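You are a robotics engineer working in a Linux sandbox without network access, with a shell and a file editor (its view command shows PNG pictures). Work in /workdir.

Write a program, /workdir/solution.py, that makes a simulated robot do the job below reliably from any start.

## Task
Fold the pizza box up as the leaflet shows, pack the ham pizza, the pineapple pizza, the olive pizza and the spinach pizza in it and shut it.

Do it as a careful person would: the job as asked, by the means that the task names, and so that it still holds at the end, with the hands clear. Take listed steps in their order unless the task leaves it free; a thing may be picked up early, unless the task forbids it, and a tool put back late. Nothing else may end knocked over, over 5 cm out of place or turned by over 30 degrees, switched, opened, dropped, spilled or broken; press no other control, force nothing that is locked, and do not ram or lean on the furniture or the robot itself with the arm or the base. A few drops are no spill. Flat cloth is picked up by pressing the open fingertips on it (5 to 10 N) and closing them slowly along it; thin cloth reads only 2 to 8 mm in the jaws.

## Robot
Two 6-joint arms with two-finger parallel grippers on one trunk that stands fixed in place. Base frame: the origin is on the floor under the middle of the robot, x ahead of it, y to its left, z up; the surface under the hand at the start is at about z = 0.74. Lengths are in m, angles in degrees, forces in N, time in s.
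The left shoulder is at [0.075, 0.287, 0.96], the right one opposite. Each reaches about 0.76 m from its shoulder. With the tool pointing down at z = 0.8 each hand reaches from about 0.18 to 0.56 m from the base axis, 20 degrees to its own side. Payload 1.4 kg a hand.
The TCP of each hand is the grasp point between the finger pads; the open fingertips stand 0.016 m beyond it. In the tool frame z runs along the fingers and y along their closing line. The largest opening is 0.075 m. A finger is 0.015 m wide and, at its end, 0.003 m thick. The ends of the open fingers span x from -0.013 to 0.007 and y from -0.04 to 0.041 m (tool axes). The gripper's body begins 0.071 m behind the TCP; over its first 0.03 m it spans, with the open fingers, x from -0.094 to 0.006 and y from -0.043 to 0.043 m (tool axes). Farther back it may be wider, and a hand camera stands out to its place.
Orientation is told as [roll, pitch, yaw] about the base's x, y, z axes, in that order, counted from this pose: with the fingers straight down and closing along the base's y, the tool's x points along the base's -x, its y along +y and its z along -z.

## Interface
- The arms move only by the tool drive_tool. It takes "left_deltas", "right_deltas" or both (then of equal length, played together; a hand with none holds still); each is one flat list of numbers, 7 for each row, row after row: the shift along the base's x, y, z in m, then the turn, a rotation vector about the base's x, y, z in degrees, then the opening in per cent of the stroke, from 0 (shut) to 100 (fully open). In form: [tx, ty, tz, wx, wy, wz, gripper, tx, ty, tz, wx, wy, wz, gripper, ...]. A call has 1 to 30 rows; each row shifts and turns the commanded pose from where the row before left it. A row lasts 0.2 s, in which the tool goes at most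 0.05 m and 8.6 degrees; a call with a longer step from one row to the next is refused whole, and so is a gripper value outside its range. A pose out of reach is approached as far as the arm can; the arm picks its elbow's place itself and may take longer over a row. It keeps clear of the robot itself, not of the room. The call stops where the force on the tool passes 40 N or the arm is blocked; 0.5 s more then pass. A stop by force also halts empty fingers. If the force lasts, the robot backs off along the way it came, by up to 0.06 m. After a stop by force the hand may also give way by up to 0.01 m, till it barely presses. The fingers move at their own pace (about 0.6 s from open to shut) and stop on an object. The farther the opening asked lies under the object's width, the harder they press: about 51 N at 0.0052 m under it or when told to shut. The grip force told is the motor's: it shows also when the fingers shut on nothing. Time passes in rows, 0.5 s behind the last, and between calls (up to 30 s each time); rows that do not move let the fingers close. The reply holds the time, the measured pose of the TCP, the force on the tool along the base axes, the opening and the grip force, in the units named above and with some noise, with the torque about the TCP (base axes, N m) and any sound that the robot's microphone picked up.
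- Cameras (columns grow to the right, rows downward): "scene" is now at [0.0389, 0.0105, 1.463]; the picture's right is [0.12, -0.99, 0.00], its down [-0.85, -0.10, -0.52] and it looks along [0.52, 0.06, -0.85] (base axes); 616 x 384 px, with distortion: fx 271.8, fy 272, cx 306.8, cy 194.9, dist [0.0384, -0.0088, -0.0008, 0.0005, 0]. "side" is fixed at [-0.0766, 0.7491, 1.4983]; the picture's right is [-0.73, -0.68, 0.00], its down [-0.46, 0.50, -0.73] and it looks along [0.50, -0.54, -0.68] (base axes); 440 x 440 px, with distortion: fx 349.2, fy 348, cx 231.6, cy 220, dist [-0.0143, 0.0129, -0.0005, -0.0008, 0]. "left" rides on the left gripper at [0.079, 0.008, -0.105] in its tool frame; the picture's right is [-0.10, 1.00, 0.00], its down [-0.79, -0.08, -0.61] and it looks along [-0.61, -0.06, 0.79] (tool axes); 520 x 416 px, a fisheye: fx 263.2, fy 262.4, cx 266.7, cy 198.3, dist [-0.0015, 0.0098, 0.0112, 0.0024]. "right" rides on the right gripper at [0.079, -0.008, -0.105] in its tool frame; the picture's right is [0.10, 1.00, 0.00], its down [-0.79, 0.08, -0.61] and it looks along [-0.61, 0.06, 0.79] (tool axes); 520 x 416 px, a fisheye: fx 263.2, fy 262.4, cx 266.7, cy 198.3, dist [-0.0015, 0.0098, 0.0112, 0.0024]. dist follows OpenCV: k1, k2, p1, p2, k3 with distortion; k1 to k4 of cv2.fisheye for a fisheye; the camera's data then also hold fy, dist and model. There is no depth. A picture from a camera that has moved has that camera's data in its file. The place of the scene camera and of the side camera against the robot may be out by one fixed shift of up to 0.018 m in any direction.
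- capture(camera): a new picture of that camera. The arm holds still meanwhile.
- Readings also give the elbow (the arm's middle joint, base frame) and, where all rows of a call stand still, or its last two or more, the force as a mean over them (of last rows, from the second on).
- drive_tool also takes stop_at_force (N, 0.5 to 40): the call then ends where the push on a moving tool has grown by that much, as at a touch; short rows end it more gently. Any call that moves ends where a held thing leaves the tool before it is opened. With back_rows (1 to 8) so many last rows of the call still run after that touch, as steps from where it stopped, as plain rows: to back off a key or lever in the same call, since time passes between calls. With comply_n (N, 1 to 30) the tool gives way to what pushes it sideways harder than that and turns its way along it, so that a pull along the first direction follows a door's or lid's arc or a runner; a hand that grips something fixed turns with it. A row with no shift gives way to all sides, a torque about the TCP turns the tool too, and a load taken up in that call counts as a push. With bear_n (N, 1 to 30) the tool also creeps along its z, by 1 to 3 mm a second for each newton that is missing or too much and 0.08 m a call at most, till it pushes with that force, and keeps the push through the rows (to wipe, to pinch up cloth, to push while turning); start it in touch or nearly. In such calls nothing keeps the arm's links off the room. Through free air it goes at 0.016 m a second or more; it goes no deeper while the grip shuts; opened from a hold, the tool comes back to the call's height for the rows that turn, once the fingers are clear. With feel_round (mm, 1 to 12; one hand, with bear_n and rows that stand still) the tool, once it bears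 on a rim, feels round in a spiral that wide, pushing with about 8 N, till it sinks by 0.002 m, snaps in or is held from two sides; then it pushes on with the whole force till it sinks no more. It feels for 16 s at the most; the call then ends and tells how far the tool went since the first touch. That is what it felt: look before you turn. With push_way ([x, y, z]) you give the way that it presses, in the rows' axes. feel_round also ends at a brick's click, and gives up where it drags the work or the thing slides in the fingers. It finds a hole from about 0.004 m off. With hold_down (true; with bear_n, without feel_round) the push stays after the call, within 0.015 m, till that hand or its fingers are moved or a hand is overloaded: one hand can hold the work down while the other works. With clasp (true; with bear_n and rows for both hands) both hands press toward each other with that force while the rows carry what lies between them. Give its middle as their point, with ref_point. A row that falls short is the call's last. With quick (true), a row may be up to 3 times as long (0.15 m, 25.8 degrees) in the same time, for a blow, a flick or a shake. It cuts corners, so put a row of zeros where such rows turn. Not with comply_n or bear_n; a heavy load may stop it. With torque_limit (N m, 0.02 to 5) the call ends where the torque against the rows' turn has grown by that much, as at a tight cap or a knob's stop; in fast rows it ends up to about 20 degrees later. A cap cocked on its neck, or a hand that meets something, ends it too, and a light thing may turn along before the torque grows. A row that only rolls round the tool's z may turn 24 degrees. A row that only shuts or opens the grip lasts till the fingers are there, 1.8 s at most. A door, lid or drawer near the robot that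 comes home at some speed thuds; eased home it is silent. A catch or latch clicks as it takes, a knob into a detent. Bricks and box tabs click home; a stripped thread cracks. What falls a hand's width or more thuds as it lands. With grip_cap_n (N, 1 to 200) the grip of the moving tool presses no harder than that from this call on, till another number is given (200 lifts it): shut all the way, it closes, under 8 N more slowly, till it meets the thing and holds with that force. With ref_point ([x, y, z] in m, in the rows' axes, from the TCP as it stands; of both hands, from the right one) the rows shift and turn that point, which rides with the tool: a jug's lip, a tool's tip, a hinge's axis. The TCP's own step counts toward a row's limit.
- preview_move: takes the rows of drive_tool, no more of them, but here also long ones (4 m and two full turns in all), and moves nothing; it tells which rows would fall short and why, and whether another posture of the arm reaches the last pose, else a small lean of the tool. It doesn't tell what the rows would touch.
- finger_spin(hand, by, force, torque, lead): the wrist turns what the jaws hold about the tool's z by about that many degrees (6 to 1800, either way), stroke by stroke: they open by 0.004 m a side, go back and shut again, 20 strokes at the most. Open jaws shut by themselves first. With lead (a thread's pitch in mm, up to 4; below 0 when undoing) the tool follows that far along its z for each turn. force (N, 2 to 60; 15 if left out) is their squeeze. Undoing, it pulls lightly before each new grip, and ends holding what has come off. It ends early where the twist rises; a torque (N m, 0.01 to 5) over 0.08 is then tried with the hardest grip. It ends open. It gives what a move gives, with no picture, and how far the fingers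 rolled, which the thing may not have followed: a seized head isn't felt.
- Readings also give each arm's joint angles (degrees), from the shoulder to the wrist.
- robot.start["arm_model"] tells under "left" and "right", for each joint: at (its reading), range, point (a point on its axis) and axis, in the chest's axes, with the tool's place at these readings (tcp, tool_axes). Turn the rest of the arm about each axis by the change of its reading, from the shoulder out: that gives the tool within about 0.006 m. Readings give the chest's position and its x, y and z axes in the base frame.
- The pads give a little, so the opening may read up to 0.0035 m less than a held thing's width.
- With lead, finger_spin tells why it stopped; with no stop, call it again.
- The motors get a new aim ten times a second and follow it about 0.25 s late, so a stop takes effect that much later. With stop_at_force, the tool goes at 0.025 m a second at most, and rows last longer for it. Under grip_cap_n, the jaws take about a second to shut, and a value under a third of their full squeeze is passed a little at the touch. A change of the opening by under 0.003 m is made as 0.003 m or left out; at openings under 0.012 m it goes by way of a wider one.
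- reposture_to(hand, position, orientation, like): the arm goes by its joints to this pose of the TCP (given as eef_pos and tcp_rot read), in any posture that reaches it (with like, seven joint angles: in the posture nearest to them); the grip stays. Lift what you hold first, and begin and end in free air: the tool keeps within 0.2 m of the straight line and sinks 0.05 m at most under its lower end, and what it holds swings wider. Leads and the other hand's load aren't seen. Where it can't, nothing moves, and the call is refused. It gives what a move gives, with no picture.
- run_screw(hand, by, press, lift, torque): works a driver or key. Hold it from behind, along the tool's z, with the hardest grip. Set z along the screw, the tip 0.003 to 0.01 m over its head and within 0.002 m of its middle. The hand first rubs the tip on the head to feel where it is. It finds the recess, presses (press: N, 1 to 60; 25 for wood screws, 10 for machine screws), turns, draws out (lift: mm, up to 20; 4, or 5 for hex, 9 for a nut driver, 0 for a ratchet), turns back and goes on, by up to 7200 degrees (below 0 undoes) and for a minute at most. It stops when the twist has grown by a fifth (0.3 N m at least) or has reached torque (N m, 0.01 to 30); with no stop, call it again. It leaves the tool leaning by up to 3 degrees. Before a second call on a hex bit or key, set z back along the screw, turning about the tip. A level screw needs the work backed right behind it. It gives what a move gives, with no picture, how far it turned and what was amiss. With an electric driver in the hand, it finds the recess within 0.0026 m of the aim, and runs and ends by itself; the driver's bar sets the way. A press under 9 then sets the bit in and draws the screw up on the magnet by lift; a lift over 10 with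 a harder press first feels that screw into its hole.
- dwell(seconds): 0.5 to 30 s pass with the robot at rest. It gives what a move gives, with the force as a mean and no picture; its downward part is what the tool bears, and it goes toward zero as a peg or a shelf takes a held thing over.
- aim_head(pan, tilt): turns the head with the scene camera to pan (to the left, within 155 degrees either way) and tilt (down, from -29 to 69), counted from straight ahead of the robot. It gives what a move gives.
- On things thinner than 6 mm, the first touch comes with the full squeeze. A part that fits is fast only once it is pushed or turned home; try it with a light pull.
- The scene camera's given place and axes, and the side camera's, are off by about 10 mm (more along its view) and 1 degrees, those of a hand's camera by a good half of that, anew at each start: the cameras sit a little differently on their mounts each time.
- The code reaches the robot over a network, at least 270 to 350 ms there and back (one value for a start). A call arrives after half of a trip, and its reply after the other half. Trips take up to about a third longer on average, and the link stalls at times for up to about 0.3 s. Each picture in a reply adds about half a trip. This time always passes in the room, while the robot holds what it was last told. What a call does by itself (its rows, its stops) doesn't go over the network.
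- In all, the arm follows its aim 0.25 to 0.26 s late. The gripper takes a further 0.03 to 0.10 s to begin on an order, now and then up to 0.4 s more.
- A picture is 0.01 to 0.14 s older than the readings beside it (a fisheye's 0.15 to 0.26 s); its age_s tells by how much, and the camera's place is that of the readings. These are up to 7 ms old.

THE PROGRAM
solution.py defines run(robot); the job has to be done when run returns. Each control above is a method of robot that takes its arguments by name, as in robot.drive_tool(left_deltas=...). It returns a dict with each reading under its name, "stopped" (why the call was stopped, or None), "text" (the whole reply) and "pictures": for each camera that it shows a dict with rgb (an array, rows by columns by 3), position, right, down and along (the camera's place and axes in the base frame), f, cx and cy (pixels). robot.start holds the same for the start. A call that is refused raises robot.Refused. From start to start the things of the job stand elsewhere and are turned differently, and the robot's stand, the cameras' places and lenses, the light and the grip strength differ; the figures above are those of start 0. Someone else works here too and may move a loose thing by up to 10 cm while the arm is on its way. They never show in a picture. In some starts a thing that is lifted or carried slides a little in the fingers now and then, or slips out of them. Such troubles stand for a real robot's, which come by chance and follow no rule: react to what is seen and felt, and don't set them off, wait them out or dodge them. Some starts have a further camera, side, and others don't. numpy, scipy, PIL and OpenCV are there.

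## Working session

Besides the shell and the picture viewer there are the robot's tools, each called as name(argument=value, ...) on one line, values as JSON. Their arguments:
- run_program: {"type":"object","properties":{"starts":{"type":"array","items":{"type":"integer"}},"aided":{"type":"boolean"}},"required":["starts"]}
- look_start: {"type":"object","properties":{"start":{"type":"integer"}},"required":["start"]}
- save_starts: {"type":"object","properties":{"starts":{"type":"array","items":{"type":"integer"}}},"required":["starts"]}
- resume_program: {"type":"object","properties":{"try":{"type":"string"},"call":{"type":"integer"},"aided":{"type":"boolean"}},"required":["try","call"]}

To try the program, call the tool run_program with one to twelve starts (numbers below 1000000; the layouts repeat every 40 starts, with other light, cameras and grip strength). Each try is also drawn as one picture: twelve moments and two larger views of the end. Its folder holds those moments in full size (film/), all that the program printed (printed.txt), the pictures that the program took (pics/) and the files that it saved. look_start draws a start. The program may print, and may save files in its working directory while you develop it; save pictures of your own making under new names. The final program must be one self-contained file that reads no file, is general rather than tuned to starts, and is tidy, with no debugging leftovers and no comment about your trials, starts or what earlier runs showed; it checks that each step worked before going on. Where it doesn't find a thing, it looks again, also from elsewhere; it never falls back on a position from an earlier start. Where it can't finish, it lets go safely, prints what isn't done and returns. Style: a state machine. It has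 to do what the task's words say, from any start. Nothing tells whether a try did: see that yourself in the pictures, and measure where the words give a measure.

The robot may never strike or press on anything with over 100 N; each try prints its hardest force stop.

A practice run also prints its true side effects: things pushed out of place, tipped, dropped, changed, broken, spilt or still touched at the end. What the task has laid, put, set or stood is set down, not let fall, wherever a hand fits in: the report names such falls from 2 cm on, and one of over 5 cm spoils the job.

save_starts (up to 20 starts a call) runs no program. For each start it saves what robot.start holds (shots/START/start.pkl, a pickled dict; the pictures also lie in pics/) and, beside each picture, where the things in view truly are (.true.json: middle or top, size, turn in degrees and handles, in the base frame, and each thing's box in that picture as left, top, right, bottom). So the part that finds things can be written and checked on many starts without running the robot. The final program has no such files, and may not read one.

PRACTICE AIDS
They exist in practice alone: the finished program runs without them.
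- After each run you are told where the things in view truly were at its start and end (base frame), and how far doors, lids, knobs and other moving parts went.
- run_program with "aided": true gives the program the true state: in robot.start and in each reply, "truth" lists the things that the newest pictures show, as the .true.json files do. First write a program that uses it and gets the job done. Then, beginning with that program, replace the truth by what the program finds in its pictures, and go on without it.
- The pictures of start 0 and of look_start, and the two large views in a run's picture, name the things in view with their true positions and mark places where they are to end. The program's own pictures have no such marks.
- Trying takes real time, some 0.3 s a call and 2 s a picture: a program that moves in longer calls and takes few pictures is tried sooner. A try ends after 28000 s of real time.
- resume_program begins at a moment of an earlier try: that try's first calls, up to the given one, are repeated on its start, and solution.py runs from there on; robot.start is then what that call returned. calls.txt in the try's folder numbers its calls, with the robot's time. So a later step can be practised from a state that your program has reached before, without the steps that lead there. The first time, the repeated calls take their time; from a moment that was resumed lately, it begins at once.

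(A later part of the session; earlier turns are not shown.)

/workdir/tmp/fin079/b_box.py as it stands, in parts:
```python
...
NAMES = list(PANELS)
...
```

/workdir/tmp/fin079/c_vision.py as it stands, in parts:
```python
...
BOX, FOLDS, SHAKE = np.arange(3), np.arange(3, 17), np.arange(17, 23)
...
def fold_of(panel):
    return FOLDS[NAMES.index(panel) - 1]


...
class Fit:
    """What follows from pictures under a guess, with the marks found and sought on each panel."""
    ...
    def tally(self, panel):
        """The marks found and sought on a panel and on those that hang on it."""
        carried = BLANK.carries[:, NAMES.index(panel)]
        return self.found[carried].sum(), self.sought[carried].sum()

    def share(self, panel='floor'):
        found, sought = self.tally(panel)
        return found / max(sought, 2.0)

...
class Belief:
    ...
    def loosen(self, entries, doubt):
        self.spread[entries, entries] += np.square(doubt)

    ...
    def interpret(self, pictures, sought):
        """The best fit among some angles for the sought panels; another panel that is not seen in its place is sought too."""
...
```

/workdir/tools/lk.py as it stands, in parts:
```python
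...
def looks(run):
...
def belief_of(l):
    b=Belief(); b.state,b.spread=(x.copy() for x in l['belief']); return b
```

```bash
cd /workdir; for s in 57 58 59 61 63 64 65 66 69; do echo "--- $s"; awk '/== LOCK/{f=1} /== PACK/{f=0} f' runs/079_start$s/dev.txt | grep 'ARRANGE Flap\|rw=\|SEE.*right wing\|STROKE right wing\|==' | sed 's/err \[[^]]*\]//; s/ do L//' | awk '/STROKE/{printf "\n S%s",$5;next} /ARRANGE/{printf "\n%s",$0; next} /SEE/{printf " SEE%s",$10;next} /==/{printf "\n %s", $3; next} {match($0,/rw=[-0-9]+/); w=$0; match($0,/w[0-9]+\/[0-9]+/); a=substr($0,RSTART,RLENGTH); match($0,/rw=[-0-9]+/); printf " %s(%s)", substr($0,RSTART+3,RLENGTH-3), a}'; echo; done
```

```text
--- 57

 LOCK
587 ARRANGE Flap left wing 1 room 22
676 ARRANGE Flap right wing 2 room 16
 S2 44(w47/5) 18(w73/0) SEEa=18
 S18 69(w39/7) 36(w73/0) SEEa=37
 S38 154(w9/19) 145(w4/22) 83(w73/0) SEEa=81
 S82 152(w7/32) 156(w6/28) 92(w74/0) SEEa=92 88(w73/0) 80(w74/0)
 LID_EDGES
 BACK_WALL
--- 58

 LOCK
584 ARRANGE Flap left wing 2 room 17
660 ARRANGE Flap right wing 2 room 19
 S3 49(w50/6) 20(w75/0) SEEa=16
 S17 83(w42/6) 42(w73/0) SEEa=41
 S42 156(w8/26) 159(w7/20) 95(w73/0) SEEa=93
 S94 156(w7/39) 160(w6/36) 96(w74/0) SEEa=96 90(w74/0) 80(w73/0)
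 LID_EDGES
 BACK_WALL
--- 59

 LOCK
579 ARRANGE Flap left wing 3 room 22
642 ARRANGE Flap right wing 1 room 8
 S3 21(w73/0) SEEa=19
 S19 42(w74/0) SEEa=36
 S37 160(w9/13) 162(w7/17) 97(w73/0) SEEa=95
 S95 159(w7/45) 163(w6/42) 98(w73/0) SEEa=96 96(w26/0) 84(w73/0)
 LID_EDGES
 BACK_WALL
--- 61

 LOCK
523 ARRANGE Flap left wing 3 room 22
596 ARRANGE Flap right wing 1 room 8
 S2 32(w44/0) 18(w75/0) SEEa=19
 S19 43(w73/0) SEEa=41
 S41 153(w8/18) 146(w4/24) 83(w74/0) SEEa=82
 S83 160(w8/31) 162(w7/22) 97(w73/0) SEEa=98 93(w16/0) 90(w73/0)
 LID_EDGES
 BACK_WALL
--- 63

 LOCK
540 ARRANGE Flap left wing 3 room 22
615 ARRANGE Flap right wing 1 room 9
 S2 16(w43/0) SEEa=18
 S18 32(w73/0) SEEa=26
 S27 127(w19/0) 141(w3/25) 81(w74/0) SEEa=80
 S81 158(w9/17) 95(w73/0) SEEa=96 85(w22/0) 81(w73/0)
 LID_EDGES
 BACK_WALL
--- 64

 LOCK
564 ARRANGE Flap left wing 1 room 20
625 ARRANGE Flap right wing 0 room 14
 S2 10(w43/0) SEEa=12
 S13 73(w44/6) 36(w73/0) SEEa=34
 S34 SEEa=37
 S38 151(w10/1) 140(w3/24) 79(w73/0) SEEa=79
 S80 154(w10/6) 92(w74/0) SEEa=91 84(w74/0) 82(w19/0) 78(w74/0)
 LID_EDGES
 BACK_WALL
--- 65

 LOCK
547 ARRANGE Flap left wing 3 room 21
608 ARRANGE Flap right wing 0 room 14
 S3 38(w46/0) 20(w75/0) SEEa=19
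 S19 79(w42/6) 40(w74/0) SEEa=36
 S37 160(w9/28) 162(w7/20) 97(w73/0) SEEa=96
 S96 159(w8/42) 163(w7/36) 98(w73/0) SEEa=97 93(w73/0) 90(w73/0)
 LID_EDGES
 BACK_WALL
--- 66

 LOCK
632 ARRANGE Flap left wing 1 room 20
721 ARRANGE Flap right wing 0 room 14
 S2 45(w49/7) 18(w73/0) SEEa=18
 S18 61(w36/6) 36(w74/0) SEEa=36
 S37 156(w10/8) 94(w73/0) SEEa=93
 S93 SEEa=95 90(w73/0) 90() 82(w74/0)
 LID_EDGES
 BACK_WALL
--- 69

 LOCK
567 ARRANGE Flap left wing 3 room 21
629 ARRANGE Flap right wing 0 room 14
 S2 50(w54/7) 21(w72/0) SEEa=17
 S18 87(w40/7) 44(w73/0) SEEa=16
 S17 155(w9/19) 81(w74/0) SEEa=79
 S80 165(w8/30) 100(w73/0) SEEa=98 92(w73/0)
 LID_EDGES
 BACK_WALL
```

```bash
cd /workdir; for s in 57 59 63 64 66; do echo "--- $s"; awk '/ARRANGE LidFlap/{f=1} /== LID_E/{f=0} f' runs/079_start$s/dev.txt | grep -v "CHECKP\|LEVEL" | grep -B2 -A0 'ARRANGE\|rw=' | cut -c1-120; done; for s in 57 58 59 61 63 64 65 66 69; do grep -h "ARRANGE LidFlap" runs/079_start$s/dev.txt | tr '\n' ';'; echo; done
```

```text
--- 57
737 ARRANGE LidFlap flap 1 room 9
--
785 do L[276 0 1] e[2 -1 -2] F[-4 0 -22] w72/0 |  
786 !! stopped in row 16 (left hand): the arm was blocked; the commanded pose is now the measured
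787 do L[298 -3 89] e[4 -5 -1] F[12 -6 0] w73/0 | 244 156 23 rw=88 flap=39
--
797 do L[273 -2 1] e[-1 1 -2] F[-7 1 -22] w73/0 | 242 156 23 
798 do L[279 -1 4] e[5 1 1] F[-2 -2 -18] w8/9 |  flap=146
799 do L[285 -9 90] e[7 -7 0] F[10 -4 2] w74/0 |  rw=80 flap=77
--- 59
703 ARRANGE LidFlap flap 1 room 14
--
729 do L[274 2 2] e[-6 5 -6] F[-2 3 -6] w75/0 |  
730 do L[270 1 -1] e[-5 3 -4] F[-2 -2 -25] w75/0 |  
731 do L[274 1 -4] e[-1 3 -7] F[1 -6 -27] w26/0 |  rw=96 flap=120
732 do L[285 -3 5] e[8 2 2] F[-2 -3 -24] w3/20 | 230 93 27 flap=140
733 do L[281 -2 70] e[-2 3 -20] F[4 -3 1] w73/0 | 232 93 27 rw=84 flap=78
--- 63
689 ARRANGE LidFlap flap 1 room 18
--
715 do L[277 -2 4] e[-6 7 -4] F[3 0 -6] w73/0 |  
716 do L[272 -1 1] e[-6 8 -2] F[-5 1 -25] w72/0 |  
717 do L[289 -6 1] e[9 3 -2] F[-3 -1 -20] w22/0 |  rw=85 flap=117
718 do L[294 -12 85] e[5 -3 -5] F[0 1 2] w73/0 |  rw=81 flap=62
--- 64
701 ARRANGE LidFlap flap 1 room 13
--
726 do L[264 15 -1] e[-2 -1 -4] F[-3 1 -23] w75/0 |  
727 do L[289 10 1] e[9 -3 -2] F[-4 -4 -22] w33/8 | 206 90 18 lbe=92 flap=62
728 do L[292 13 86] e[9 -7 -4] F[6 -4 1] w74/0 | 212 90 17 rw=84 flap=29
--
737 do L[271 15 10] e[1 -1 2] F[-1 0 -1] w74/0 |  
738 do L[268 13 0] e[2 -3 -3] F[-3 -1 -21] w73/0 |  
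739 do L[274 12 0] e[6 -3 -3] F[-3 -2 -20] w19/0 | 210 90 17 rw=82 flap=118
740 do L[279 14 4] e[11 -2 1] F[-3 1 -17] w3/20 |  flap=136
741 do L[287 11 90] e[10 -6 0] F[2 0 2] w74/0 |  rw=78 flap=75
--- 66
784 ARRANGE LidFlap flap 1 room 14
--
822 do L[275 17 -1] e[1 1 -4] F[-6 1 -21] w74/0 |  
823 do L[298 19 1] e[4 1 -2] F[-3 -3 -21] w33/10 | 199 61 23 lbe=93 flap=66
824 do L[302 15 86] e[4 -4 -4] F[0 2 3] w73/0 |  rw=90 flap=36
--
923 SEE 923 left flap FAIL err [-8.9  3.9  1.1] rbe+4 flap-29 13.7s
923 PRINT Setback in folding up the wings and the flap of the lid: the flap is not where it should be
923 SETBACK ls=90 rs=89 lfe=90 rfe=90 lbe=93 rbe=91 fw=89 wt=86 iw=93 lw=95 rw=90 flap=36
--
925 go L[171 346 236] e[-2 -1 -4] F[5 2 4] w75/0 |  
928 SEE 928 scene  sh 0.96 err [-5.8  8.1  1.3] flap-26 0.2s
929 ARRANGE LidFlap flap 1 room 15
--
939 do L[275 13 -1] e[1 -3 -4] F[-5 1 -20] w74/0 | 222 72 24 
940 do L[277 16 1] e[2 0 -2] F[1 -3 -23] w10/8 |  flap=150
941 do L[282 11 87] e[7 -5 -3] F[0 0 2] w74/0 |  rw=82 flap=79
737 ARRANGE LidFlap flap 1 room 9;
732 ARRANGE LidFlap flap 1 room 0;750 ARRANGE LidFlap flap 1 room 0;776 ARRANGE LidFlap flap 1 room -1;800 ARRANGE LidFlap flap 1 room 0;
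703 ARRANGE LidFlap flap 1 room 14;
669 ARRANGE LidFlap flap 1 room 18;
689 ARRANGE LidFlap flap 1 room 18;
701 ARRANGE LidFlap flap 1 room 13;
670 ARRANGE LidFlap flap 1 room 13;
784 ARRANGE LidFlap flap 1 room 14;929 ARRANGE LidFlap flap 1 room 15;
689 ARRANGE LidFlap flap 1 room 13;
```

```bash
cd /workdir; awk '/== FRONT/{f=1} f' runs/079_start60/dev.txt | grep -v CHECKP | head -40 | cut -c1-200; echo; awk '/== SIDES/{f=1} f' runs/079_start68/dev.txt | grep -v CHECKP | head -62 | cut -c1-150
```

```text
443 == FRONT_WALL 1078s [461 194 21] rs=80 lfe=84 fw=36
444 CARRY [460. 200. -10.] [35. 94. 28.]
445 go L[40 65 109] e[2 1 -4] F[10 -3 1] w75/0 |  
447 SEE 447 left  sh 0.95 err [ 2.4  2.9 -0.3] ls+4 lbe-3 wt+7 iw-5 0.2s
448 go L[40 95 78] e[2 0 -5] F[-9 4 0] w40/0 |  
449 do L[37 95 22] e[-1 -1 -6] F[0 0 -2] w40/0 |  
450 do L[36 94 27] e[1 -1 -1] F[-8 4 2] w2/27 | 462 196 20 ls=89 lfe=85
451 do L[37 93 33] e[3 5 5] F[10 1 -1] w2/27 | 464 205 -9 bw=-2
452 do L[42 92 98] e[9 4 5] F[0 0 2] w26/0 |  ls=85
453 go L[35 61 112] e[2 3 -1] F[5 0 3] w75/0 |  
455 SEE 455 left  sh 0.92 err [ 2.5  1.2 -0. ] wt+7 iw-5 0.2s
455 ARRANGE FrontWall  0 room -67
456 go L[-21 17 91] e[4 4 -4] F[-8 -1 0] w75/0 |  
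459 go L[-101 17 90] e[4 3 -5] F[2 1 -2] w75/0 |  
461 SEE 461 left front wall sh 0.92 0.93 a=32 err [ 2.  -0.7 -0.1] wt+18 iw-14 0.8s
462 go R[-2 -73 81] e[1 0 0] F[5 6 -1] w0/40 |  
463 do R[-2 -39 6] e[2 -6 -6] F[4 6 -2] w0/40 |  
464 !! stopped in row 8 (right hand): the arm was blocked (hand on something outside); the comman
464 PRINT Setback in locking the inner wall over the ears: stopped in row 8 (right hand): the arm was blocked (hand on something outside); the commanded pose is now the measured one
464 SETBACK ls=85 rs=80 lfe=85 rfe=80 lbe=95 rbe=91 fw=35 wt=4 iw=83
465 do L[-96 35 190] e[7 1 2] F[0 2 2] w75/0 |  bw=0
466 go L[-261 215 241] e[0 -2 1] F[-1 0 5] w75/0 |  
467 do R[-12 -64 90] e[-6 -4 -10] F[-6 -8 1] w0/40 |  
468 go R[-122 -693 238] e[-5 -2 -2] F[-4 1 -2] w75/0 |  
471 SEE 471 scene  sh 0.98 err [ 2.5  1.6 -0.1] wt+18 iw-14 0.3s
472 CARRY [460. 200. -10.] [35. 94. 28.]
473 go L[37 64 110] e[0 -2 -3] F[11 1 2] w75/0 |  
475 SEE 475 left  sh 0.91 err [3.7 0.5 0. ] wt+18 iw-14 0.2s
476 go L[37 96 82] e[-1 1 -1] F[0 0 -2] w40/0 |  
477 do L[39 97 25] e[1 2 -3] F[-2 -1 -2] w40/0 |  
478 do L[40 93 25] e[-1 -1 -3] F[-10 -1 2] w2/27 | 461 207 -9 ls=90
479 do L[39 93 25] e[-2 0 -3] F[-10 -2 2] w2/28 | 455 202 -10 
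480 do L[44 93 95] e[4 0 2] F[1 0 3] w26/0 |  ls=85
481 go L[41 63 110] e[1 0 -3] F[1 1 4] w75/0 |  
483 SEE 483 left  sh 0.90 err [ 2.7 -0.2 -0.1] wt+18 iw-14 0.2s
483 ARRANGE FrontWall  0 room 1
484 go L[-24 14 94] e[0 2 -1] F[-8 -2 2] w75/0 |  
487 go L[-104 12 94] e[1 -1 -1] F[-1 -1 -3] w75/0 |  
489 SEE 489 left front wall sh 0.88 0.86 a=29 err [ 2.3 -2.2 -0. ] rfe+6 fw-6 wt+25 iw-19 12.2s
490 go R[-2 -80 76] e[0 -5 -5] F[7 7 -1] w0/39 |  

147 == SIDES 340s [436 243 -12] ls=83 rs=85
148 CARRY [320. 220. -10.] [35. 94. 28.]
149 go L[51 63 117] e[2 -1 4] F[7 1 0] w73/0 |  
151 SEE 151 left  sh 0.93 err [13.3 -2.9 -0.5] lfe+5 0.2s
152 go L[47 89 83] e[-2 -4 0] F[-1 1 -1] w40/0 |  
153 do L[49 90 26] e[-1 -4 -2] F[-1 1 -2] w40/0 |  
154 do L[49 96 26] e[0 -2 -2] F[-3 1 1] w2/25 | 434 240 -13 ls=89
155 do L[48 93 29] e[0 4 1] F[-5 -3 2] w2/25 | 308 227 -10 
156 do L[57 95 95] e[9 6 2] F[1 0 3] w26/0 |  ls=84
157 go L[50 61 116] e[2 2 3] F[0 0 3] w75/0 |  
159 SEE 159 left  sh 0.86 err [13.6 -3.5  0.2] lfe+4 0.5s
159 ARRANGE Ear right back ear 0 room 0
160 go L[-106 218 243] e[1 0 3] F[-1 1 3] w75/0 |  
161 go R[22 -52 117] e[-2 -1 2] F[4 9 0] w75/0 |  
164 go R[-16 -64 113] e[0 -3 -7] F[-2 -5 0] w75/0 |  
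167 go R[52 -79 132] e[-2 1 2] F[3 5 0] w75/0 |  
170 go R[42 -30 123] e[-2 1 3] F[6 13 3] w75/0 |  
172 SEE 163 right  sh 0.89 err [11.  -4.8 -0.4] lfe+4 0.2s
172 SEE 166 right  sh 0.84 err [ 9.9 -4.6 -0.9]  1.7s
172 SEE 169 right  sh 0.85 err [10.6 -3.8 -0.7]  0.2s
172 SEE 172 right  sh 0.80 err [11.1 -2.2 -0.7]  0.2s
172 offset right [-1.2  0.6  0.  -0.5 -0.5 -0.6] [-3.4 -3.8 -8.4 -0.3 -0.5  0. ]
172 == SECOND_HAND 399s [308 227 -10] 
173 ARRANGE Ear right back ear 0 room 11
174 go R[105 -28 111] e[-1 3 6] F[4 7 1] w75/0 |  
177 go R[62 -82 101] e[1 -1 -4] F[-6 -10 0] w75/0 |  
179 SEE 179 right right back ear FAIL err [11.1 -2.2 -0.7]  1.0s
180 go R[102 -53 77] e[-24 -36 -63] F[7 11 1] w75/0 |  
183 go R[82 -67 135] e[1 -1 -5] F[-6 -11 -1] w75/0 |  
185 SEE 185 right right back ear FAIL err [11.1 -2.2 -0.7]  6.8s
185 PRINT Setback in folding the ears in: the right back ear is not where it should be
185 SETBACK ls=84 rs=84
186 do R[74 -71 231] e[5 8 -2] F[1 5 2] w75/0 |  
187 go R[50 -686 240] e[-3 2 0] F[-6 2 -3] w75/0 |  
190 SEE 190 scene  sh 0.96 err [12.5  1.2 -0.4] rs-4 0.4s
191 CARRY [320. 220. -10.] [35. 94. 28.]
192 go L[49 65 113] e[1 -2 0] F[1 -1 -3] w75/0 |  
194 SEE 194 left  sh 0.92 err [13.5 -2.6 -0.4]  0.3s
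195 go L[46 89 81] e[-3 -4 -2] F[-1 1 -2] w40/0 |  
196 do L[48 90 27] e[-2 -4 -1] F[0 0 -2] w40/0 |  
197 do L[49 94 28] e[-1 0 0] F[-4 1 2] w2/25 |  ls=89
198 do L[48 92 29] e[0 4 1] F[-5 -2 2] w2/25 |  
199 do L[57 94 94] e[9 6 1] F[1 -1 3] w26/0 |  ls=84
200 go L[52 59 114] e[3 1 1] F[1 -1 2] w75/0 |  
202 SEE 202 left  sh 0.89 err [13.7 -3.4 -0.7]  0.6s
202 ARRANGE Ear right back ear 0 room 2
203 go L[-108 216 242] e[-1 -1 2] F[0 1 3] w75/0 |  
204 go R[105 -33 106] e[-4 -1 1] F[3 6 0] w75/0 |  
207 go R[65 -82 100] e[2 -1 -5] F[-6 -11 0] w75/0 |  
209 SEE 209 right right back ear FAIL err [13.7 -3.4 -0.7]  9.2s
210 go R[104 -54 76] e[-24 -36 -64] F[6 9 0] w75/0 |  
213 go R[85 -71 133] e[2 -4 -7] F[-7 -11 -2] w75/0 |  
215 SEE 215 right right back ear FAIL err [13.7 -3.4 -0.7]  10.1s
215 PRINT Setback in folding the ears in: the right back ear is not where it should be
215 SETBACK ls=84 rs=84
216 do R[79 -75 231] e[6 7 0] F[3 7 4] w75/0 |  
217 go R[53 -686 242] e[0 3 2] F[-6 2 -3] w75/0 |  
220 SEE 220 scene  sh 0.97 err [14.   1.  -0.7] rs-4 0.3s
221 CARRY [320. 220. -10.] [35. 94. 28.]
222 go L[50 66 112] e[0 -1 -1] F[0 0 -3] w75/0 |  
224 SEE 224 left  sh 0.91 err [13.7 -2.6 -0.7]  0.2s
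225 go L[47 91 82] e[-4 -2 -1] F[0 1 -4] w40/0 |  
```

```bash
cd /workdir; cat tools/t40.py; cat tools/lk.py; cat fin/c_vision.py
```

```text
from lk import *
ims=[]
for a in sys.argv[1:]:
    r,n=a.split(':'); l=[l for l in looks(r) if l['n']==int(n)][0]; P=list(map(pic_of,l['pics']))
    b=belief_of(l); b.loosen(BOX,(l['moved'],l['moved'],l['moved']/3)); f=b.interpret(P,l['sought'])
    print(a,f.share(),f.share(f.panel),f.state[:17]-l['truth'],{n:(round(x,1),round(y,1)) for n,x,y in zip(NAMES,f.found,f.sought) if y})
    for p in P: b.state=f.state; ims.append(draw(b,p,f.state,1.2))
while len(ims)%2: ims.append(ims[0]*0)
cv2.imwrite('tmp/m.png',np.vstack([np.hstack(ims[k:k+2]) for k in range(0,len(ims),2)]))
import sys; sys.path.insert(0,'/workdir/tools')
from vis import *
np.set_printoptions(precision=1,suppress=True,linewidth=200)
def looks(run):
    st,L=pickle.load(open(f'/workdir/runs/{run}/looks.pkl','rb'))
    ch={h:Chain(st['arm_model'][h],np.array(st['chest position'])) for h in HANDS}
    files=[f for f in sorted(glob.glob(f'/workdir/runs/{run}/pics/*.png'),key=lambda f:int(os.path.basename(f).split('_')[0])) if not os.path.basename(f).startswith('000')]
    caps=[int(l.split()[0]) for l in open(f'/workdir/runs/{run}/calls.txt') if 'capture' in l]
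    F=dict(zip(caps[::-1],files[::-1]))
    for l in L:
        l['run']=run
        for p in l['pics']: p['file']=F.get(p['n']); p['ch']=ch
    return L
def pic_of(l):
    f=l['file']; d=json.load(open(f[:-4]+'.json')); d['rgb']=cv2.imread(f)[:,:,::-1].copy(); h=l['cam']
    arm=types.SimpleNamespace(chain=l['ch'][h],read_joints=l['joints']) if h in HANDS else None
    return Picture(h,d,arm)
def belief_of(l):
    b=Belief(); b.state,b.spread=(x.copy() for x in l['belief']); return b


# ---------------------------------------------------------------- pictures

PLATFORM = (165.0, 880.0)
FINGERTIPS = np.array([(6, -39.5, 16), (6, 39.5, 16)], float)
FINGER_SHADE = np.array([(-0.06, -0.03), (0.04, -0.05), (0.6, 0.6), (0.79, 0.75), (0.79, 2), (-0.6, 2), (-0.6, 0.92), (-0.06, 0.92)])


class Picture:
    """One picture with its lens, its light and its hue, which tells card from wood."""

    def __init__(self, name, data, arm=None):
        self.name, self.rgb = name, np.asarray(data['rgb'])
        self.fisheye, self.lens = data['model'] == 'fisheye', np.array(data['dist'], float)
        self.matrix = np.array([(data['f'], 0, data['cx']), (0, data['fy'], data['cy']), (0, 0, 1)], float)
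        self.eye = 1000 * np.array(data['position'])
        self.axes = Rotation.from_matrix(np.array([data['right'], data['down'], data['along']]).T).as_matrix()
        self.arm, self.joints = arm, arm and arm.read_joints
        tcp, tool = arm.chain.forward(self.joints)[:2] if arm else (np.zeros(3), np.eye(3))
        self.mount = (self.eye - tcp) @ tool, tool.T @ self.axes
        self.colour = np.log(cv2.GaussianBlur(self.rgb.astype(np.float32), (0, 0), 0.7) + 4)
        self.light, self.hue = self.colour.mean(2), self.colour @ np.float32([1, -1.35, 0.35])
        self.warmth = self.colour[..., 0] - self.colour[..., 2]
        self.clear = np.ones(self.light.shape, np.float32)

    def project(self, points):
        x, y, z = np.moveaxis((points - self.eye) @ self.axes, -1, 0)
        k = self.lens
        if self.fisheye:
            off = np.hypot(x, y) + 1e-9
            angle = np.minimum(np.arctan2(off, z), 1.6)
            scale = angle * np.polyval([*k[3::-1], 1], angle ** 2) / off
            flat = np.stack([x * scale, y * scale], -1)
        else:
            a, b = x / np.maximum(z, 1), y / np.maximum(z, 1)
            square = np.minimum(a * a + b * b, 3)
            scale = np.polyval([k[4], k[1], k[0], 1], square) + 2 * k[2] * b + 2 * k[3] * a
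            flat = np.stack([a * scale + k[3] * square, b * scale + k[2] * square], -1)
        return flat * self.matrix.diagonal()[:2] + self.matrix[:2, 2]

    def rates(self, points):
        """How far points move in the picture for each mm along x, y and z."""
        return np.swapaxes(self.project(points[:, None] + np.eye(3)) - self.project(points)[:, None], 1, 2)

    @staticmethod
    def sample(layer, pixels):
        flat = pixels.reshape(len(pixels), -1, 2).astype(np.float32)
        return cv2.remap(layer, flat, None, cv2.INTER_LINEAR).reshape(pixels.shape[:-1] + layer.shape[2:])

    def shade_fingers(self, tips):
        along = tips[1] - tips[0]
        down = vec(-along[1], along[0])
        self.clear[:] = 1
        for tip, outward in zip(tips, (-along, along)):
            cv2.fillPoly(self.clear, [np.int32(tip + FINGER_SHADE @ [outward, down])], 0)

    def lines(self, pixels, normals, weights, scale, on_wood, faint, reach):
        """Offsets and strengths of the four best lines that run beside each mark."""
        steps = np.arange(-reach - 5, reach + 5.1, 0.5)
        grid = pixels[:, :, None] + steps[:, None] * normals[:, None, None]
        weights = weights[:, :, None] / weights.sum(1)[:, None, None]
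        light, hue, clear = ((self.sample(layer, grid) * weights).sum(1) for layer in (self.light, self.hue, self.clear))

        def slope(profile, width, order):
            return gaussian_filter1d(profile, 2 * width, order=order) * (2 * width) ** order

        sharp = np.maximum(np.abs(slope(light, 1, 1)) / 0.07, slope(light, 1.2, 2) / 0.04)
        soft = np.where(scale[:, None] > 0.8, slope(light, 2.2, 2), slope(light, 1.3, 2)) / 0.011
        wood = np.maximum(slope(hue, 1.5, 1), 0) / 0.01 + 0.6 * np.minimum(sharp, 1)
        response = np.select([faint[:, None], on_wood[:, None]], [soft, wood], sharp)
        usable = cv2.erode(np.uint8(clear > 0.99), np.ones((1, 11), np.uint8))[:, 10:-10] > 0
        before, here, after = response[:, 9:-11], response[:, 10:-10], response[:, 11:-9]
        peaks = np.where(usable & (here > before) & (here >= after), np.maximum(here, 0), 0)
        places = steps[10:-10] + 0.25 * (before - after) / np.minimum(before - 2 * here + after, -1e-6)
        strength = peaks ** 3 / (1 + peaks ** 3) / (1 + faint[:, None] * (peaks / 5.5) ** 6)
        best = np.argsort(-strength)[:, :4]
        return np.take_along_axis(places, best, 1), np.take_along_axis(strength, best, 1), strength.sum(1) / (2 * reach)


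def fingertip(pictures, guess):
    """The top of the finger near a pixel, or None: it is what stays dark while the scene behind it changes."""
    corner = np.int32(guess) - 32
    patch = np.mean(np.sort([picture.rgb[corner[1]:corner[1] + 64, corner[0]:corner[0] + 64, 0] for picture in pictures], 0)[-3:], 0)
    patch = cv2.resize(cv2.GaussianBlur(patch, (0, 0), 0.7), None, fx=4, fy=4, interpolation=cv2.INTER_CUBIC)
    dark, bright = np.percentile(patch, [2, 40])
    disc = cv2.getStructuringElement(cv2.MORPH_ELLIPSE, (13, 13))
    labels = cv2.connectedComponents(cv2.morphologyEx(np.uint8(patch < (dark + bright) / 2), cv2.MORPH_OPEN, disc))[1]
    rows, columns = np.nonzero(labels == np.bincount(labels[-1], minlength=2)[1:].argmax() + 1)
    if dark > 0.7 * bright or len(rows) == 0 or np.ptp(columns[rows < rows[0] + 12]) > 40:
        return None
    return corner + vec(columns[rows < rows[0] + 12].mean() + 0.5, rows[0]) / 4 - 0.5


def match(rows, offsets, strengths, noise, weights, mean, spread):
    """Beam search for the choice of lines that agrees best with one state; gives its score, mean and spread."""
    scores, means, spreads = np.zeros(1), mean[None], spread[None]
    for i in np.argsort(-strengths[:, 0] * weights):
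        gain = spreads @ rows[i]
        variance = gain @ rows[i] + noise[i] ** 2
        misses = offsets[i] - (means @ rows[i])[:, None]
        odds = strengths[i] * np.exp(-0.5 * misses ** 2 / variance[:, None]) / np.sqrt(2 * np.pi * variance[:, None])
        gains = np.log(np.c_[odds + 1e-9, np.full(len(odds), 0.4)])
        settled = variance < 3 * noise[i] ** 2
        gains[settled[:, None] & (gains < gains.max(1, keepdims=True))] = -np.inf
        totals = (scores[:, None] + weights[i] * gains).ravel()
        keep = np.argsort(-totals)[:60]
        keep = keep[totals[keep] > totals[keep[0]] - 12]
        old, line = np.divmod(keep, gains.shape[1])
        share = (line < odds.shape[1]) / variance[old]
        scores = totals[keep]
        means = means[old] + gain[old] * (share * misses[old, np.minimum(line, odds.shape[1] - 1)])[:, None]
        spreads = spreads[old] - share[:, None, None] * gain[old, :, None] * gain[old, None, :]
    return scores[0], means[0], spreads[0]


# ---------------------------------------------------------------- what is known

BOX, FOLDS, SHAKE = np.arange(3), np.arange(3, 17), np.arange(17, 23)
MOUNT = {'scene': np.arange(23, 29), 'left': np.arange(29, 35), 'right': np.arange(35, 41)}
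OFFSET = {'left': np.arange(41, 47), 'right': np.arange(47, 53)}
ANY_ANGLE = range(-18, 105, 8)
DOUBT = vec(30, 30, 5, *[1] * 14, 1.5, 1.5, 1.5, 0.4, 0.4, 0.4, 15, 15, 18, 1.2, 1.2, 1.2,
            *[5, 5, 7, 0.7, 0.7, 0.7] * 2, *[1, 1.5, 2, 2.5, 2, 2] * 2)


def fold_of(panel):
    return FOLDS[NAMES.index(panel) - 1]


@dataclass
class Fit:
    """What follows from pictures under a guess, with the marks found and sought on each panel."""
    panel: str
    state: np.ndarray
    spread: np.ndarray
    score: float
    found: np.ndarray
    sought: np.ndarray

    def tally(self, panel):
        """The marks found and sought on a panel and on those that hang on it."""
        carried = BLANK.carries[:, NAMES.index(panel)]
        return self.found[carried].sum(), self.sought[carried].sum()

    def share(self, panel='floor'):
        found, sought = self.tally(panel)
        return found / max(sought, 2.0)

    def sureness(self):
        return min(self.share(), self.share(self.panel))

    def merit(self):
        found, sought = self.tally(self.panel)
        return self.score - 3 * (sought - found) + 30 * self.share(self.panel)


class Belief:
    """Kalman filter over the box's place and folds, the cameras' mounts and the offsets of the joints."""

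    def __init__(self):
        self.state, self.spread = np.zeros(len(DOUBT)), np.diag(DOUBT ** 2)

    def __getitem__(self, panel):
        return self.state[fold_of(panel)]

    def frame(self, state=None):
        return table_frame(*(self.state if state is None else state)[BOX])

    def reset(self, entries, values, doubt):
        self.state[entries] = values
        self.spread[entries], self.spread[:, entries] = 0, 0
        self.spread[entries, entries] = np.square(doubt)

    def expect(self, panel, angle, doubt):
        self.reset([fold_of(panel)], angle, doubt)

    def loosen(self, entries, doubt):
        self.spread[entries, entries] += np.square(doubt)

    def place(self, picture, state=None):
        """Put the camera where the state has it; gives, for each entry, the turn and shift of the view."""
        state = self.state if state is None else state
        turns, shifts = np.zeros((len(state), 3)), np.zeros((len(state), 3))
        mount, tcp, tool = MOUNT[picture.name], np.zeros(3), np.eye(3)
        if picture.arm:
            offset = OFFSET[picture.name]
            tcp, tool, rates = picture.arm.chain.forward(picture.joints + state[offset])
            tcp, tool = tcp + state[SHAKE[:3]], rotation(state[SHAKE[3:]]) @ tool
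            turns[offset], turns[SHAKE[3:]] = rates[3:].T * DEGREE, np.eye(3) * DEGREE
            shifts[offset], shifts[SHAKE[:3]] = rates[:3].T, np.eye(3)
            shifts -= np.cross(turns, tcp)
        picture.eye = tcp + tool @ (picture.mount[0] + state[mount[:3]])
        picture.axes = tool @ rotation(state[mount[3:]]) @ picture.mount[1]
        turns[mount[3:]] = tool.T * DEGREE
        shifts[mount] = np.r_[tool.T, -np.cross(turns[mount[3:]], picture.eye)]
        picture.tips = tcp + FINGERTIPS @ tool.T
        return -turns, -shifts

    def correct(self, rows, misses, noise):
        gain = np.linalg.solve(rows @ self.spread @ rows.T + noise ** 2 * np.eye(len(rows)), rows @ self.spread).T
        self.state = self.state + gain @ misses
        self.spread = self.spread - gain @ rows @ self.spread

    def sight_fingertips(self, pictures):
        """Learn how a hand's camera sits from where its pictures show the open fingertips."""
        picture, mount = pictures[0], MOUNT[pictures[0].name]
        self.place(picture)
        guesses = picture.project(picture.tips)
        seen = [fingertip(pictures, guess) for guess in guesses]
        if any(tip is None for tip in seen) or np.linalg.norm(np.diff(seen - guesses, axis=0)) > 30:
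            return False
        turns, shifts = self.place(picture)
        rows = np.zeros((2, 2, len(self.state)))
        for row, tip, rates in zip(rows, picture.tips, picture.rates(picture.tips)):
            row[:, mount] = rates @ (shifts[mount] + np.cross(turns[mount], tip)).T
        self.correct(rows.reshape(4, -1), np.ravel(seen - guesses), 0.7)
        return True

    def measure(self, picture, state, reach):
        """The marks that a state puts in view: how they move with the state, and the lines beside them."""
        turns, shifts = self.place(picture, state)
        origin, axes = self.frame(state)
        panel_turns, panel_shifts, pivots, hinges = BLANK.pose(origin, axes, state[FOLDS])
        turns[BOX[2]], turns[FOLDS] = UP * DEGREE, hinges * DEGREE
        shifts[BOX], shifts[FOLDS] = [(1, 0, 0), (0, 1, 0), np.cross(origin, UP) * DEGREE], np.cross(pivots, hinges) * DEGREE
        points, across, seen, on_wood, faint = BLANK.marks(panel_turns, panel_shifts, picture.eye)
        if picture.arm:
            picture.shade_fingers(picture.project(picture.tips))
        pixels = picture.project(points)
        rise = (PLATFORM[1] - points[..., 2]) / (picture.eye[2] - points[..., 2])
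        seen &= (picture.sample(picture.clear, pixels) > 0.99) & (points[..., 0] + np.clip(rise, 0, 1) * (picture.eye[0] - points[..., 0]) > PLATFORM[0])
        along = pixels[:, -1] - pixels[:, 0]
        length = np.linalg.norm(along, axis=1) * seen.mean(1)
        use = (seen.sum(1) >= 4) & (length > 4)
        if use.sum() < 6:
            return None
        points, pixels, seen, length, along, panel = points[use], pixels[use], seen[use], length[use], unit(along[use]), BLANK.panel[use]
        middles = (points * seen[..., None]).sum(1) / seen.sum(1)[:, None]
        normals = along[:, ::-1] * (1, -1)
        pulls = np.einsum('mi,mij->mj', normals, picture.rates(middles))
        outward = np.where((pulls * across[use]).sum(1) < 0, -1, 1)[:, None]
        normals, pulls = normals * outward, pulls * outward
        rows = pulls @ shifts.T + np.cross(middles, pulls) @ turns.T
        rows[:, FOLDS] *= BLANK.carries[panel, 1:]
        scale = np.linalg.norm(pulls, axis=1)
        offsets, strengths, clutter = picture.lines(pixels, normals, seen, scale, on_wood[use], faint[use], reach)
        apart = picture.project(middles) - picture.project(middles)[:, None]
        twins = (np.abs((apart * normals[:, None]).sum(2)) < 3) & (np.abs((apart * along[:, None]).sum(2)) < 0.6 * length[:, None]) & (np.abs(along @ along.T) > 0.9)
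        weights = np.minimum(length / 14, 1) / np.maximum(twins.sum(1), 1)
        return panel, rows, offsets, strengths, np.hypot(0.5, 0.8 * scale), weights, clutter

    def fit(self, picture):
        """Take up the state that explains a picture best; gives the score and the marks found and sought."""
        state, reach = self.state, 8
        marks = self.measure(picture, state, reach)
        if marks:
            reach = int(np.clip(2.2 * np.sqrt(np.percentile(((marks[1] @ self.spread) * marks[1]).sum(1), 90)), 8, 36))
        for reach in ([reach] if reach < 12 else [reach, 8]) + [8]:
            marks = self.measure(picture, state, reach)
            if not marks:
                return 0.0, np.zeros(len(NAMES)), np.zeros(len(NAMES))
            panel, rows, offsets, strengths, noise, weights, clutter = marks
            odds = strengths / (0.3 * clutter[:, None] + 0.04)
            score, change, spread = match(rows, offsets, odds, noise, weights, self.state - state, self.spread)
            state = state + change
        self.state, self.spread = state, (spread + spread.T) / 2
        self.reset(SHAKE, 0, DOUBT[SHAKE])
        hits = (strengths * (np.abs(offsets - (rows @ change)[:, None]) < 2 * noise[:, None])).max(1)
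        return score, *(np.bincount(panel, each, len(NAMES)) for each in (weights * np.minimum(hits / 0.3, 1), weights))

    def explain(self, pictures, guesses):
        """What would follow from pictures if some panels stood near certain angles."""
        trial = deepcopy(self)
        for panel, angle in guesses.items():
            trial.loosen(FOLDS[BLANK.carries[1:, NAMES.index(panel)]], 5)
            trial.expect(panel, angle, 5)
        score, found, sought = map(sum, zip(*map(trial.fit, pictures)))
        return Fit(next(iter(guesses), 'floor'), trial.state, trial.spread, score, found, sought)

    def interpret(self, pictures, sought):
        """The best fit among some angles for the sought panels; another panel that is not seen in its place is sought too."""
        def best(choices):
            return max((self.explain(pictures, dict(zip(choices, angles))) for angles in product(*choices.values())), key=Fit.merit)

        fit = best(sought)
        excess = {name: np.dot(fit.tally(name), (-2, 1)) for name in NAMES[1:]}
        stray = max(excess, key=excess.get)
        if stray not in sought and excess[stray] > 2.5 and fit.share() > 0.5:
            other = best({stray: [angle for angle in ANY_ANGLE if abs(angle - self[stray]) < 60], **{panel: [fit.state[fold_of(panel)]] for panel in sought}})
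            if other.share(stray) > 0.8 and other.tally(stray)[0] > 3 and other.share() > fit.share():
                return replace(other, panel=fit.panel)
        return fit
```

```bash
cd /workdir; python3 tools/t40.py 079_start68:179 079_start59:873 2>&1 | tail; grep -B8 "PRINT" runs/079_start59/dev.txt | head -20 | cut -c1-140;  grep -B8 "PRINT" runs/079_start65/dev.txt | head -9 | cut -c1-140
```

```text
079_start68:179 0.9230156012258891 0.6406971930297146 [11.8  0.2 -1.1  0.5 -1.  -0.1 -2.5  0.3 -0.4  0.6 -1.6 -1.4 -0.3  0.4  1.2  1.6  0.7] {'left side': (np.float64(16.0), np.float64(16.0)), 'right side': (np.float64(12.9), np.float64(12.9)), 'left back ear': (np.float64(10.3), np.float64(10.3)), 'right back ear': (np.float64(5.5), np.float64(8.6)), 'back wall': (np.float64(17.4), np.float64(17.5)), 'lid': (np.float64(12.0), np.float64(12.0)), 'left wing': (np.float64(11.4), np.float64(12.9)), 'right wing': (np.float64(8.3), np.float64(11.1)), 'flap': (np.float64(19.9), np.float64(21.8))}
079_start59:873 0.5776576744016888 0.36206402661710524 [ 1.8 -1.8  0.9  2.3 -0.2  0.4  0.2 -1.1  3.6 -1.4  8.9 -6.6 51.7  0.1 20.7 -7.3 -7.7] {'floor': (np.float64(0.7), np.float64(0.7)), 'left side': (np.float64(4.1), np.float64(4.1)), 'right side': (np.float64(9.7), np.float64(10.0)), 'left front ear': (np.float64(0.0), np.float64(0.5)), 'right front ear': (np.float64(0.0), np.float64(0.9)), 'front wall': (np.float64(1.4), np.float64(1.6)), 'wall top': (np.float64(3.4), np.float64(4.0)), 'inner wall': (np.float64(8.7), np.float64(8.7)), 'lid': (np.float64(0.5), np.float64(7.3)), 'left wing': (np.float64(4.0), np.float64(14.3)), 'right wing': (np.float64(9.0), np.float64(11.0)), 'flap': (np.float64(3.8), np.float64(15.1))}
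158 CHECKPOINT EARS
158 ARRANGE Ear right back ear 0 room 34
159 go R[99 -34 107] e[0 0 2] F[5 7 1] w75/0 |  
162 go R[54 -85 101] e[1 -2 -4] F[-7 -8 0] w75/0 |  
164 SEE 164 right right back ear FAIL err [ 4.3 -1.9 -0.9]  1.3s
165 go R[90 -49 82] e[-29 -31 -58] F[7 7 0] w75/0 |  
168 go R[73 -69 137] e[0 -1 -3] F[-9 -9 -2] w75/0 |  
170 SEE 170 right right back ear FAIL err [ 4.3 -1.9 -0.9]  9.4s
170 PRINT Setback in folding the ears in: the right back ear is not where it should be
--
295 do L[-114 119 8] e[-3 1 -2] F[-1 -1 -5] w0/39 |  
296 do L[-104 74 81] e[16 -3 11] F[3 2 2] w0/39 |  ls=82 lfe=59
297 go L[-47 30 104] e[1 3 -1] F[2 -1 -2] w75/0 |  
300 go L[-91 77 106] e[1 -1 1] F[-7 1 2] w75/0 |  
302 SEE 302 left left front ear FAIL err [ 2.7 -2.4  0. ] ls+6 lfe-57 rw+3 5.8s
303 go L[-27 15 140] e[0 2 0] F[8 -3 1] w75/0 |  
306 go L[-71 62 142] e[1 -1 2] F[-6 3 -1] w75/0 |  
308 SEE 308 left left front ear FAIL err [ 2.7 -2.4  0. ] ls+6 lfe-57 rw+3 10.2s
308 PRINT Setback in folding the ears in: the left front ear is not where it should be
--
166 do R[111 -122 10] e[0 -1 0] F[-1 0 -2] w0/41 |  
167 do R[122 -72 71] e[0 6 1] F[1 0 3] w0/41 |  rbe=65
168 go R[96 -25 119] e[1 3 14] F[-4 -7 -2] w75/0 |  
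171 go R[50 -81 102] e[1 -3 -3] F[-6 -8 0] w75/0 |  
173 SEE 173 right right back ear FAIL err [0.7 2.1 0.1] lfe+8 rbe-67 7.0s
174 go R[89 -48 82] e[-27 -33 -58] F[7 9 0] w75/0 |  
177 go R[71 -66 139] e[1 -2 -1] F[-7 -9 -2] w75/0 |  
179 SEE 179 right right back ear FAIL err [ 0.7  2.1 -0.9] lfe+8 rbe-67 14.6s
179 PRINT Setback in folding the ears in: the right back ear is not where it should be
```

View /workdir/tmp/m.png

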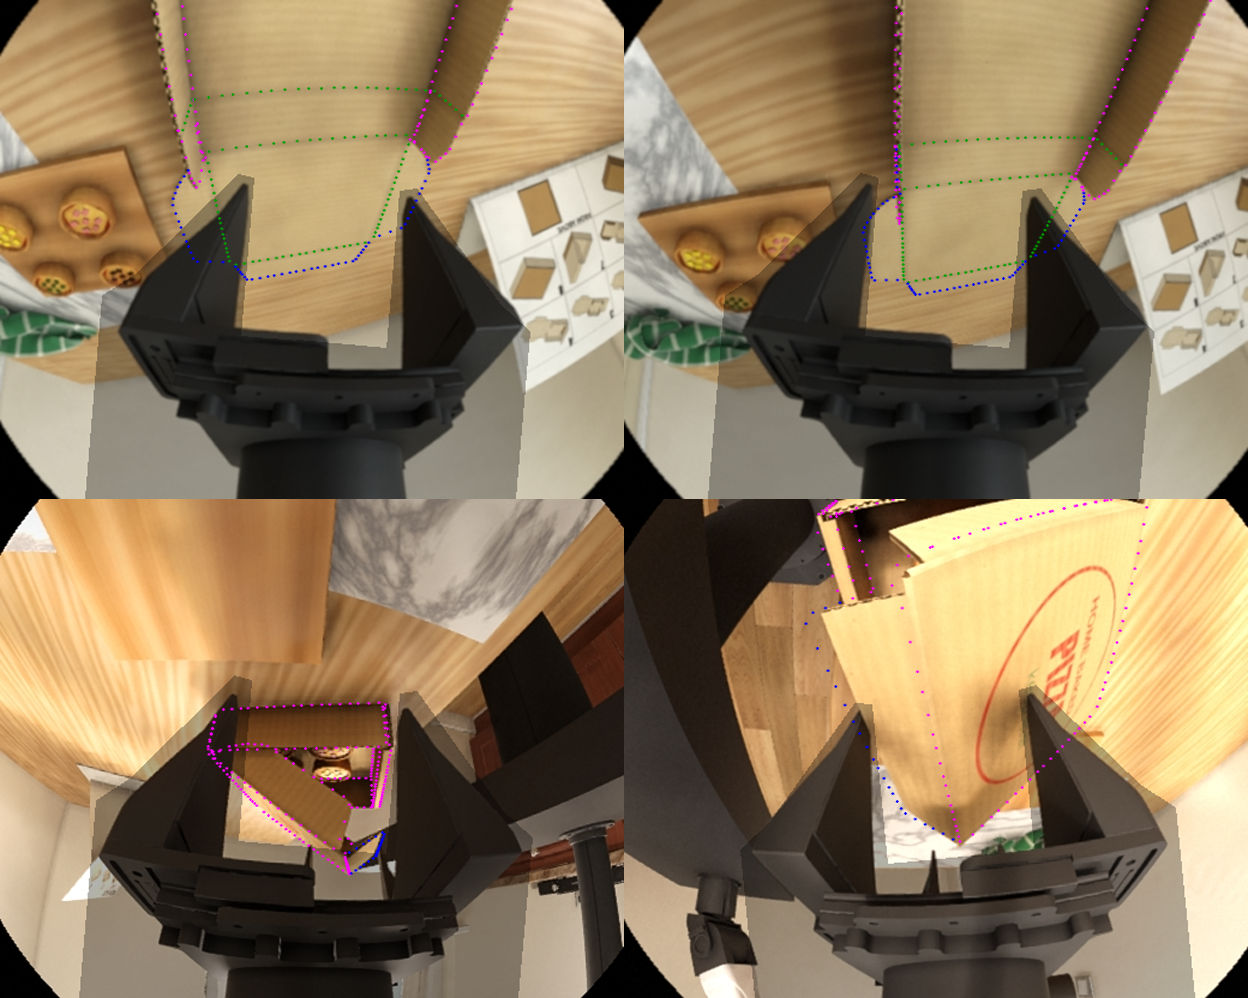

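```bash
cd /workdir; cat > tools/fails.py <<'E'
from lk import *
from multiprocessing import Pool
def job(a):
    r,n=a; l=[l for l in looks(r) if l['n']==n][-1]; P=list(map(pic_of,l['pics'])); out=[]
    for d in (l['moved'],22):
        b=belief_of(l); b.loosen(FOLDS,[1.5 if abs(b[p])>8 and p not in l['rigid'] else .3 for p in NAMES[1:]]); b.loosen(BOX,(d,d,d/3)); out.append(b.interpret(P,l['sought']))
    f=max(out,key=Fit.merit); e=f.state[:17]-l['truth']; k=fold_of(f.panel) if f.panel!='floor' else 2
    return '%s:%d %s %s sh %.2f %.2f (%.0f) est %.0f true %.0f box %s (was %s)'%(r,n,'+'.join(p['cam'][0] for p in l['pics']),f.panel,f.share(),f.share(f.panel),f.tally(f.panel)[1],f.state[k],l['truth'][k],e[:3].round(),(l['belief'][0][:3]-l['truth'][:3]).round())
if __name__=='__main__':
    J=[]
    for d in sorted(glob.glob('runs/'+sys.argv[1]+'_start*')):
        for line in open(d+'/dev.txt'):
            w=line.split()
            if 'FAIL' in w and 'SEE' in w and 'lid' not in w[4:5] and 'back wall' not in line: J.append((d[5:],int(w[2])))
    print(len(J))
    for t in Pool(2).imap(job,J): print(t,flush=True)
E
time python3 tools/fails.py '07[679]'
```

```text
180multiprocessing.pool.RemoteTraceback: 
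"""
Traceback (most recent call last):
  File "/workdir/tools/fails.py", line 6, in job
    b=belief_of(l); b.loosen(FOLDS,[1.5 if abs(b[p])>8 and p not in l['rigid'] else .3 for p in NAMES[1:]]); b.loosen(BOX,(d,d,d/3)); out.append(b.interpret(P,l['sought']))
                                                                    ~^^^^^^^^^
KeyError: 'rigid'
"""

The above exception was the direct cause of the following exception:

Traceback (most recent call last):
  File "/workdir/tools/fails.py", line 16, in <module>
    for t in Pool(2).imap(job,J): print(t,flush=True)
             ~~~~~~~~~~~~^^^^^^^
KeyError: 'rigid'

real	0m0.796s
user	0m0.912s
sys	0m0.113s
```

```bash
cd /workdir; awk '/== INNER/{f=1} f' runs/079_start62/dev.txt | grep -v CHECKP | head -64 | cut -c1-130
```

```text
438 == INNER_WALL 1098s [434 175 13] wt=2 iw=70
439 CARRY [420. 180.  10.] [35. 94. 28.]
440 go L[53 44 114] e[1 -1 1] F[10 -5 2] w74/0 |  
442 SEE 442 left  sh 0.93 err [ 19.4 -13.   -1. ]  0.2s
443 go L[53 76 85] e[1 -1 2] F[-7 3 0] w40/0 |  
444 do L[51 76 27] e[-2 -1 -1] F[-1 1 -2] w40/0 |  
445 do L[51 77 27] e[-1 -1 -1] F[-8 4 2] w2/23 |  ls=89
446 do L[51 77 28] e[1 -2 0] F[-7 2 1] w2/23 | 405 191 12 
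447 do L[60 75 96] e[10 -3 3] F[0 1 3] w26/0 |  ls=86
448 go L[53 47 116] e[3 -2 3] F[7 -3 0] w75/0 |  
450 SEE 450 left  sh 0.94 err [ 18.4 -12.6  -1.6]  0.3s
450 ARRANGE Hook front wall 0 room 17
451 go L[-9 -2 95] e[2 1 0] F[-6 2 1] w75/0 |  
454 go L[-89 -3 96] e[2 -2 1] F[-4 3 0] w75/0 |  
456 SEE 456 left  sh 0.86 err [ 18.4 -14.7  -1.8]  0.9s
456 STROKE front wall 0 1138s
457 go L[-71 -1 59] e[0 2 -3] F[-1 -1 -3] w75/0 |  
458 do L[-71 -2 20] e[-1 1 -2] F[0 0 -3] w75/0 |  
459 do L[-73 0 7] e[-3 3 -1] F[-1 -1 -3] w75/0 |  
460 do L[-91 -2 4] e[-2 1 5] F[9 -3 -10] w75/0 |  
461 do L[-91 0 4] e[-2 3 2] F[4 2 -21] w75/0 |  
462 do L[-92 1 4] e[-3 4 2] F[-3 2 -20] w75/0 |  
463 do L[-91 0 4] e[-3 3 2] F[7 -1 -24] w75/0 |  
464 do L[-92 1 4] e[-3 4 2] F[-1 2 -21] w75/0 |  
464 LEVEL 3.1 0.90
465 do L[-89 2 1] e[-10 5 -1] F[10 -2 -28] w60/7 | 399 191 13 wt=5 iw=84
466 do L[-87 -4 9] e[1 -3 1] F[4 -2 -2] w74/0 | 405 191 13 wt=3 iw=70
467 do L[-89 -2 5] e[-1 -1 6] F[-1 -2 -18] w73/0 |  
468 do L[-92 2 4] e[-4 4 2] F[-3 -1 -23] w73/0 |  
469 do L[-90 2 2] e[-2 4 0] F[5 -1 -26] w73/0 |  
469 LEVEL 3.4 0.37
470 do L[-88 2 2] e[-5 3 0] F[7 0 -23] w60/8 | 403 190 13 wt=5 iw=82
471 do L[-88 -2 9] e[-1 0 1] F[-2 1 4] w74/0 |  wt=3 iw=71
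472 do L[-88 -1 5] e[0 0 7] F[0 -3 -15] w74/0 | 405 191 13 
473 do L[-90 3 4] e[-2 5 3] F[-3 0 -23] w73/0 |  
474 do L[-89 2 3] e[0 4 2] F[2 -1 -24] w73/0 |  
474 LEVEL 3.7 0.66
475 do L[-88 2 2] e[-5 4 0] F[7 1 -24] w60/13 | 403 191 13 wt=5 iw=83
476 do L[-89 -1 7] e[-2 2 -1] F[-2 0 3] w74/0 |  wt=3 iw=70
477 do L[-62 -7 96] e[9 -7 6] F[2 1 3] w74/0 | 422 191 13 
478 go L[-27 -3 95] e[1 -1 0] F[7 -2 -1] w74/0 |  
481 go L[-106 3 96] e[2 0 1] F[-5 1 0] w74/0 |  
483 SEE 483 left front wall sh 0.93 0.88 a=1 err [ 18.  -14.1  -1.2] ls+3 6.8s
483 STROKE front wall 1 1183s
484 go L[-73 -2 61] e[-1 2 -3] F[-1 0 -2] w74/0 |  
485 do L[-72 -3 20] e[-1 1 -3] F[-1 -2 -4] w74/0 |  
486 do L[-75 -1 8] e[-4 3 0] F[-1 -1 -4] w74/0 |  lfe=86
487 do L[-91 -4 4] e[-1 -1 5] F[6 -3 -8] w74/0 | 424 191 13 
488 do L[-92 -1 4] e[-1 2 2] F[4 2 -24] w74/0 |  
488 LEVEL 2.4 0.46
489 !! stopped in row 2 (left hand): the force on the tool passed its limit at 40 N (the readings
490 do L[-60 -6 95] e[8 -5 5] F[1 -1 2] w75/0 | 436 192 14 
491 go L[-25 -1 93] e[1 2 -2] F[6 -2 0] w75/0 |  
494 go L[-104 2 92] e[2 2 -3] F[-6 3 0] w75/0 |  
496 SEE 496 left front wall sh 0.88 0.86 a=0 err [ 18.2 -13.8  -1.8] ls+3 iw+3 6.8s
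497 CARRY [420. 180.  10.] [35. 94. 28.]
498 go L[51 47 113] e[0 2 0] F[9 -4 0] w75/0 |  
500 SEE 500 left  sh 0.94 err [ 19.2 -12.4  -1.7] iw+3 0.2s
501 go L[50 81 80] e[-3 5 -3] F[0 0 -2] w40/0 |  
502 do L[52 80 27] e[-1 4 -1] F[-1 -1 -2] w40/0 |  
503 do L[53 75 27] e[-2 0 -1] F[-7 0 2] w2/26 | 434 193 14 ls=89
504 do L[52 76 27] e[-4 -3 -1] F[-7 2 2] w2/26 | 400 190 12 
505 do L[62 74 93] e[7 -4 0] F[1 0 3] w26/0 |  ls=86
506 go L[56 49 113] e[2 0 0] F[8 -3 1] w75/0 |  
```

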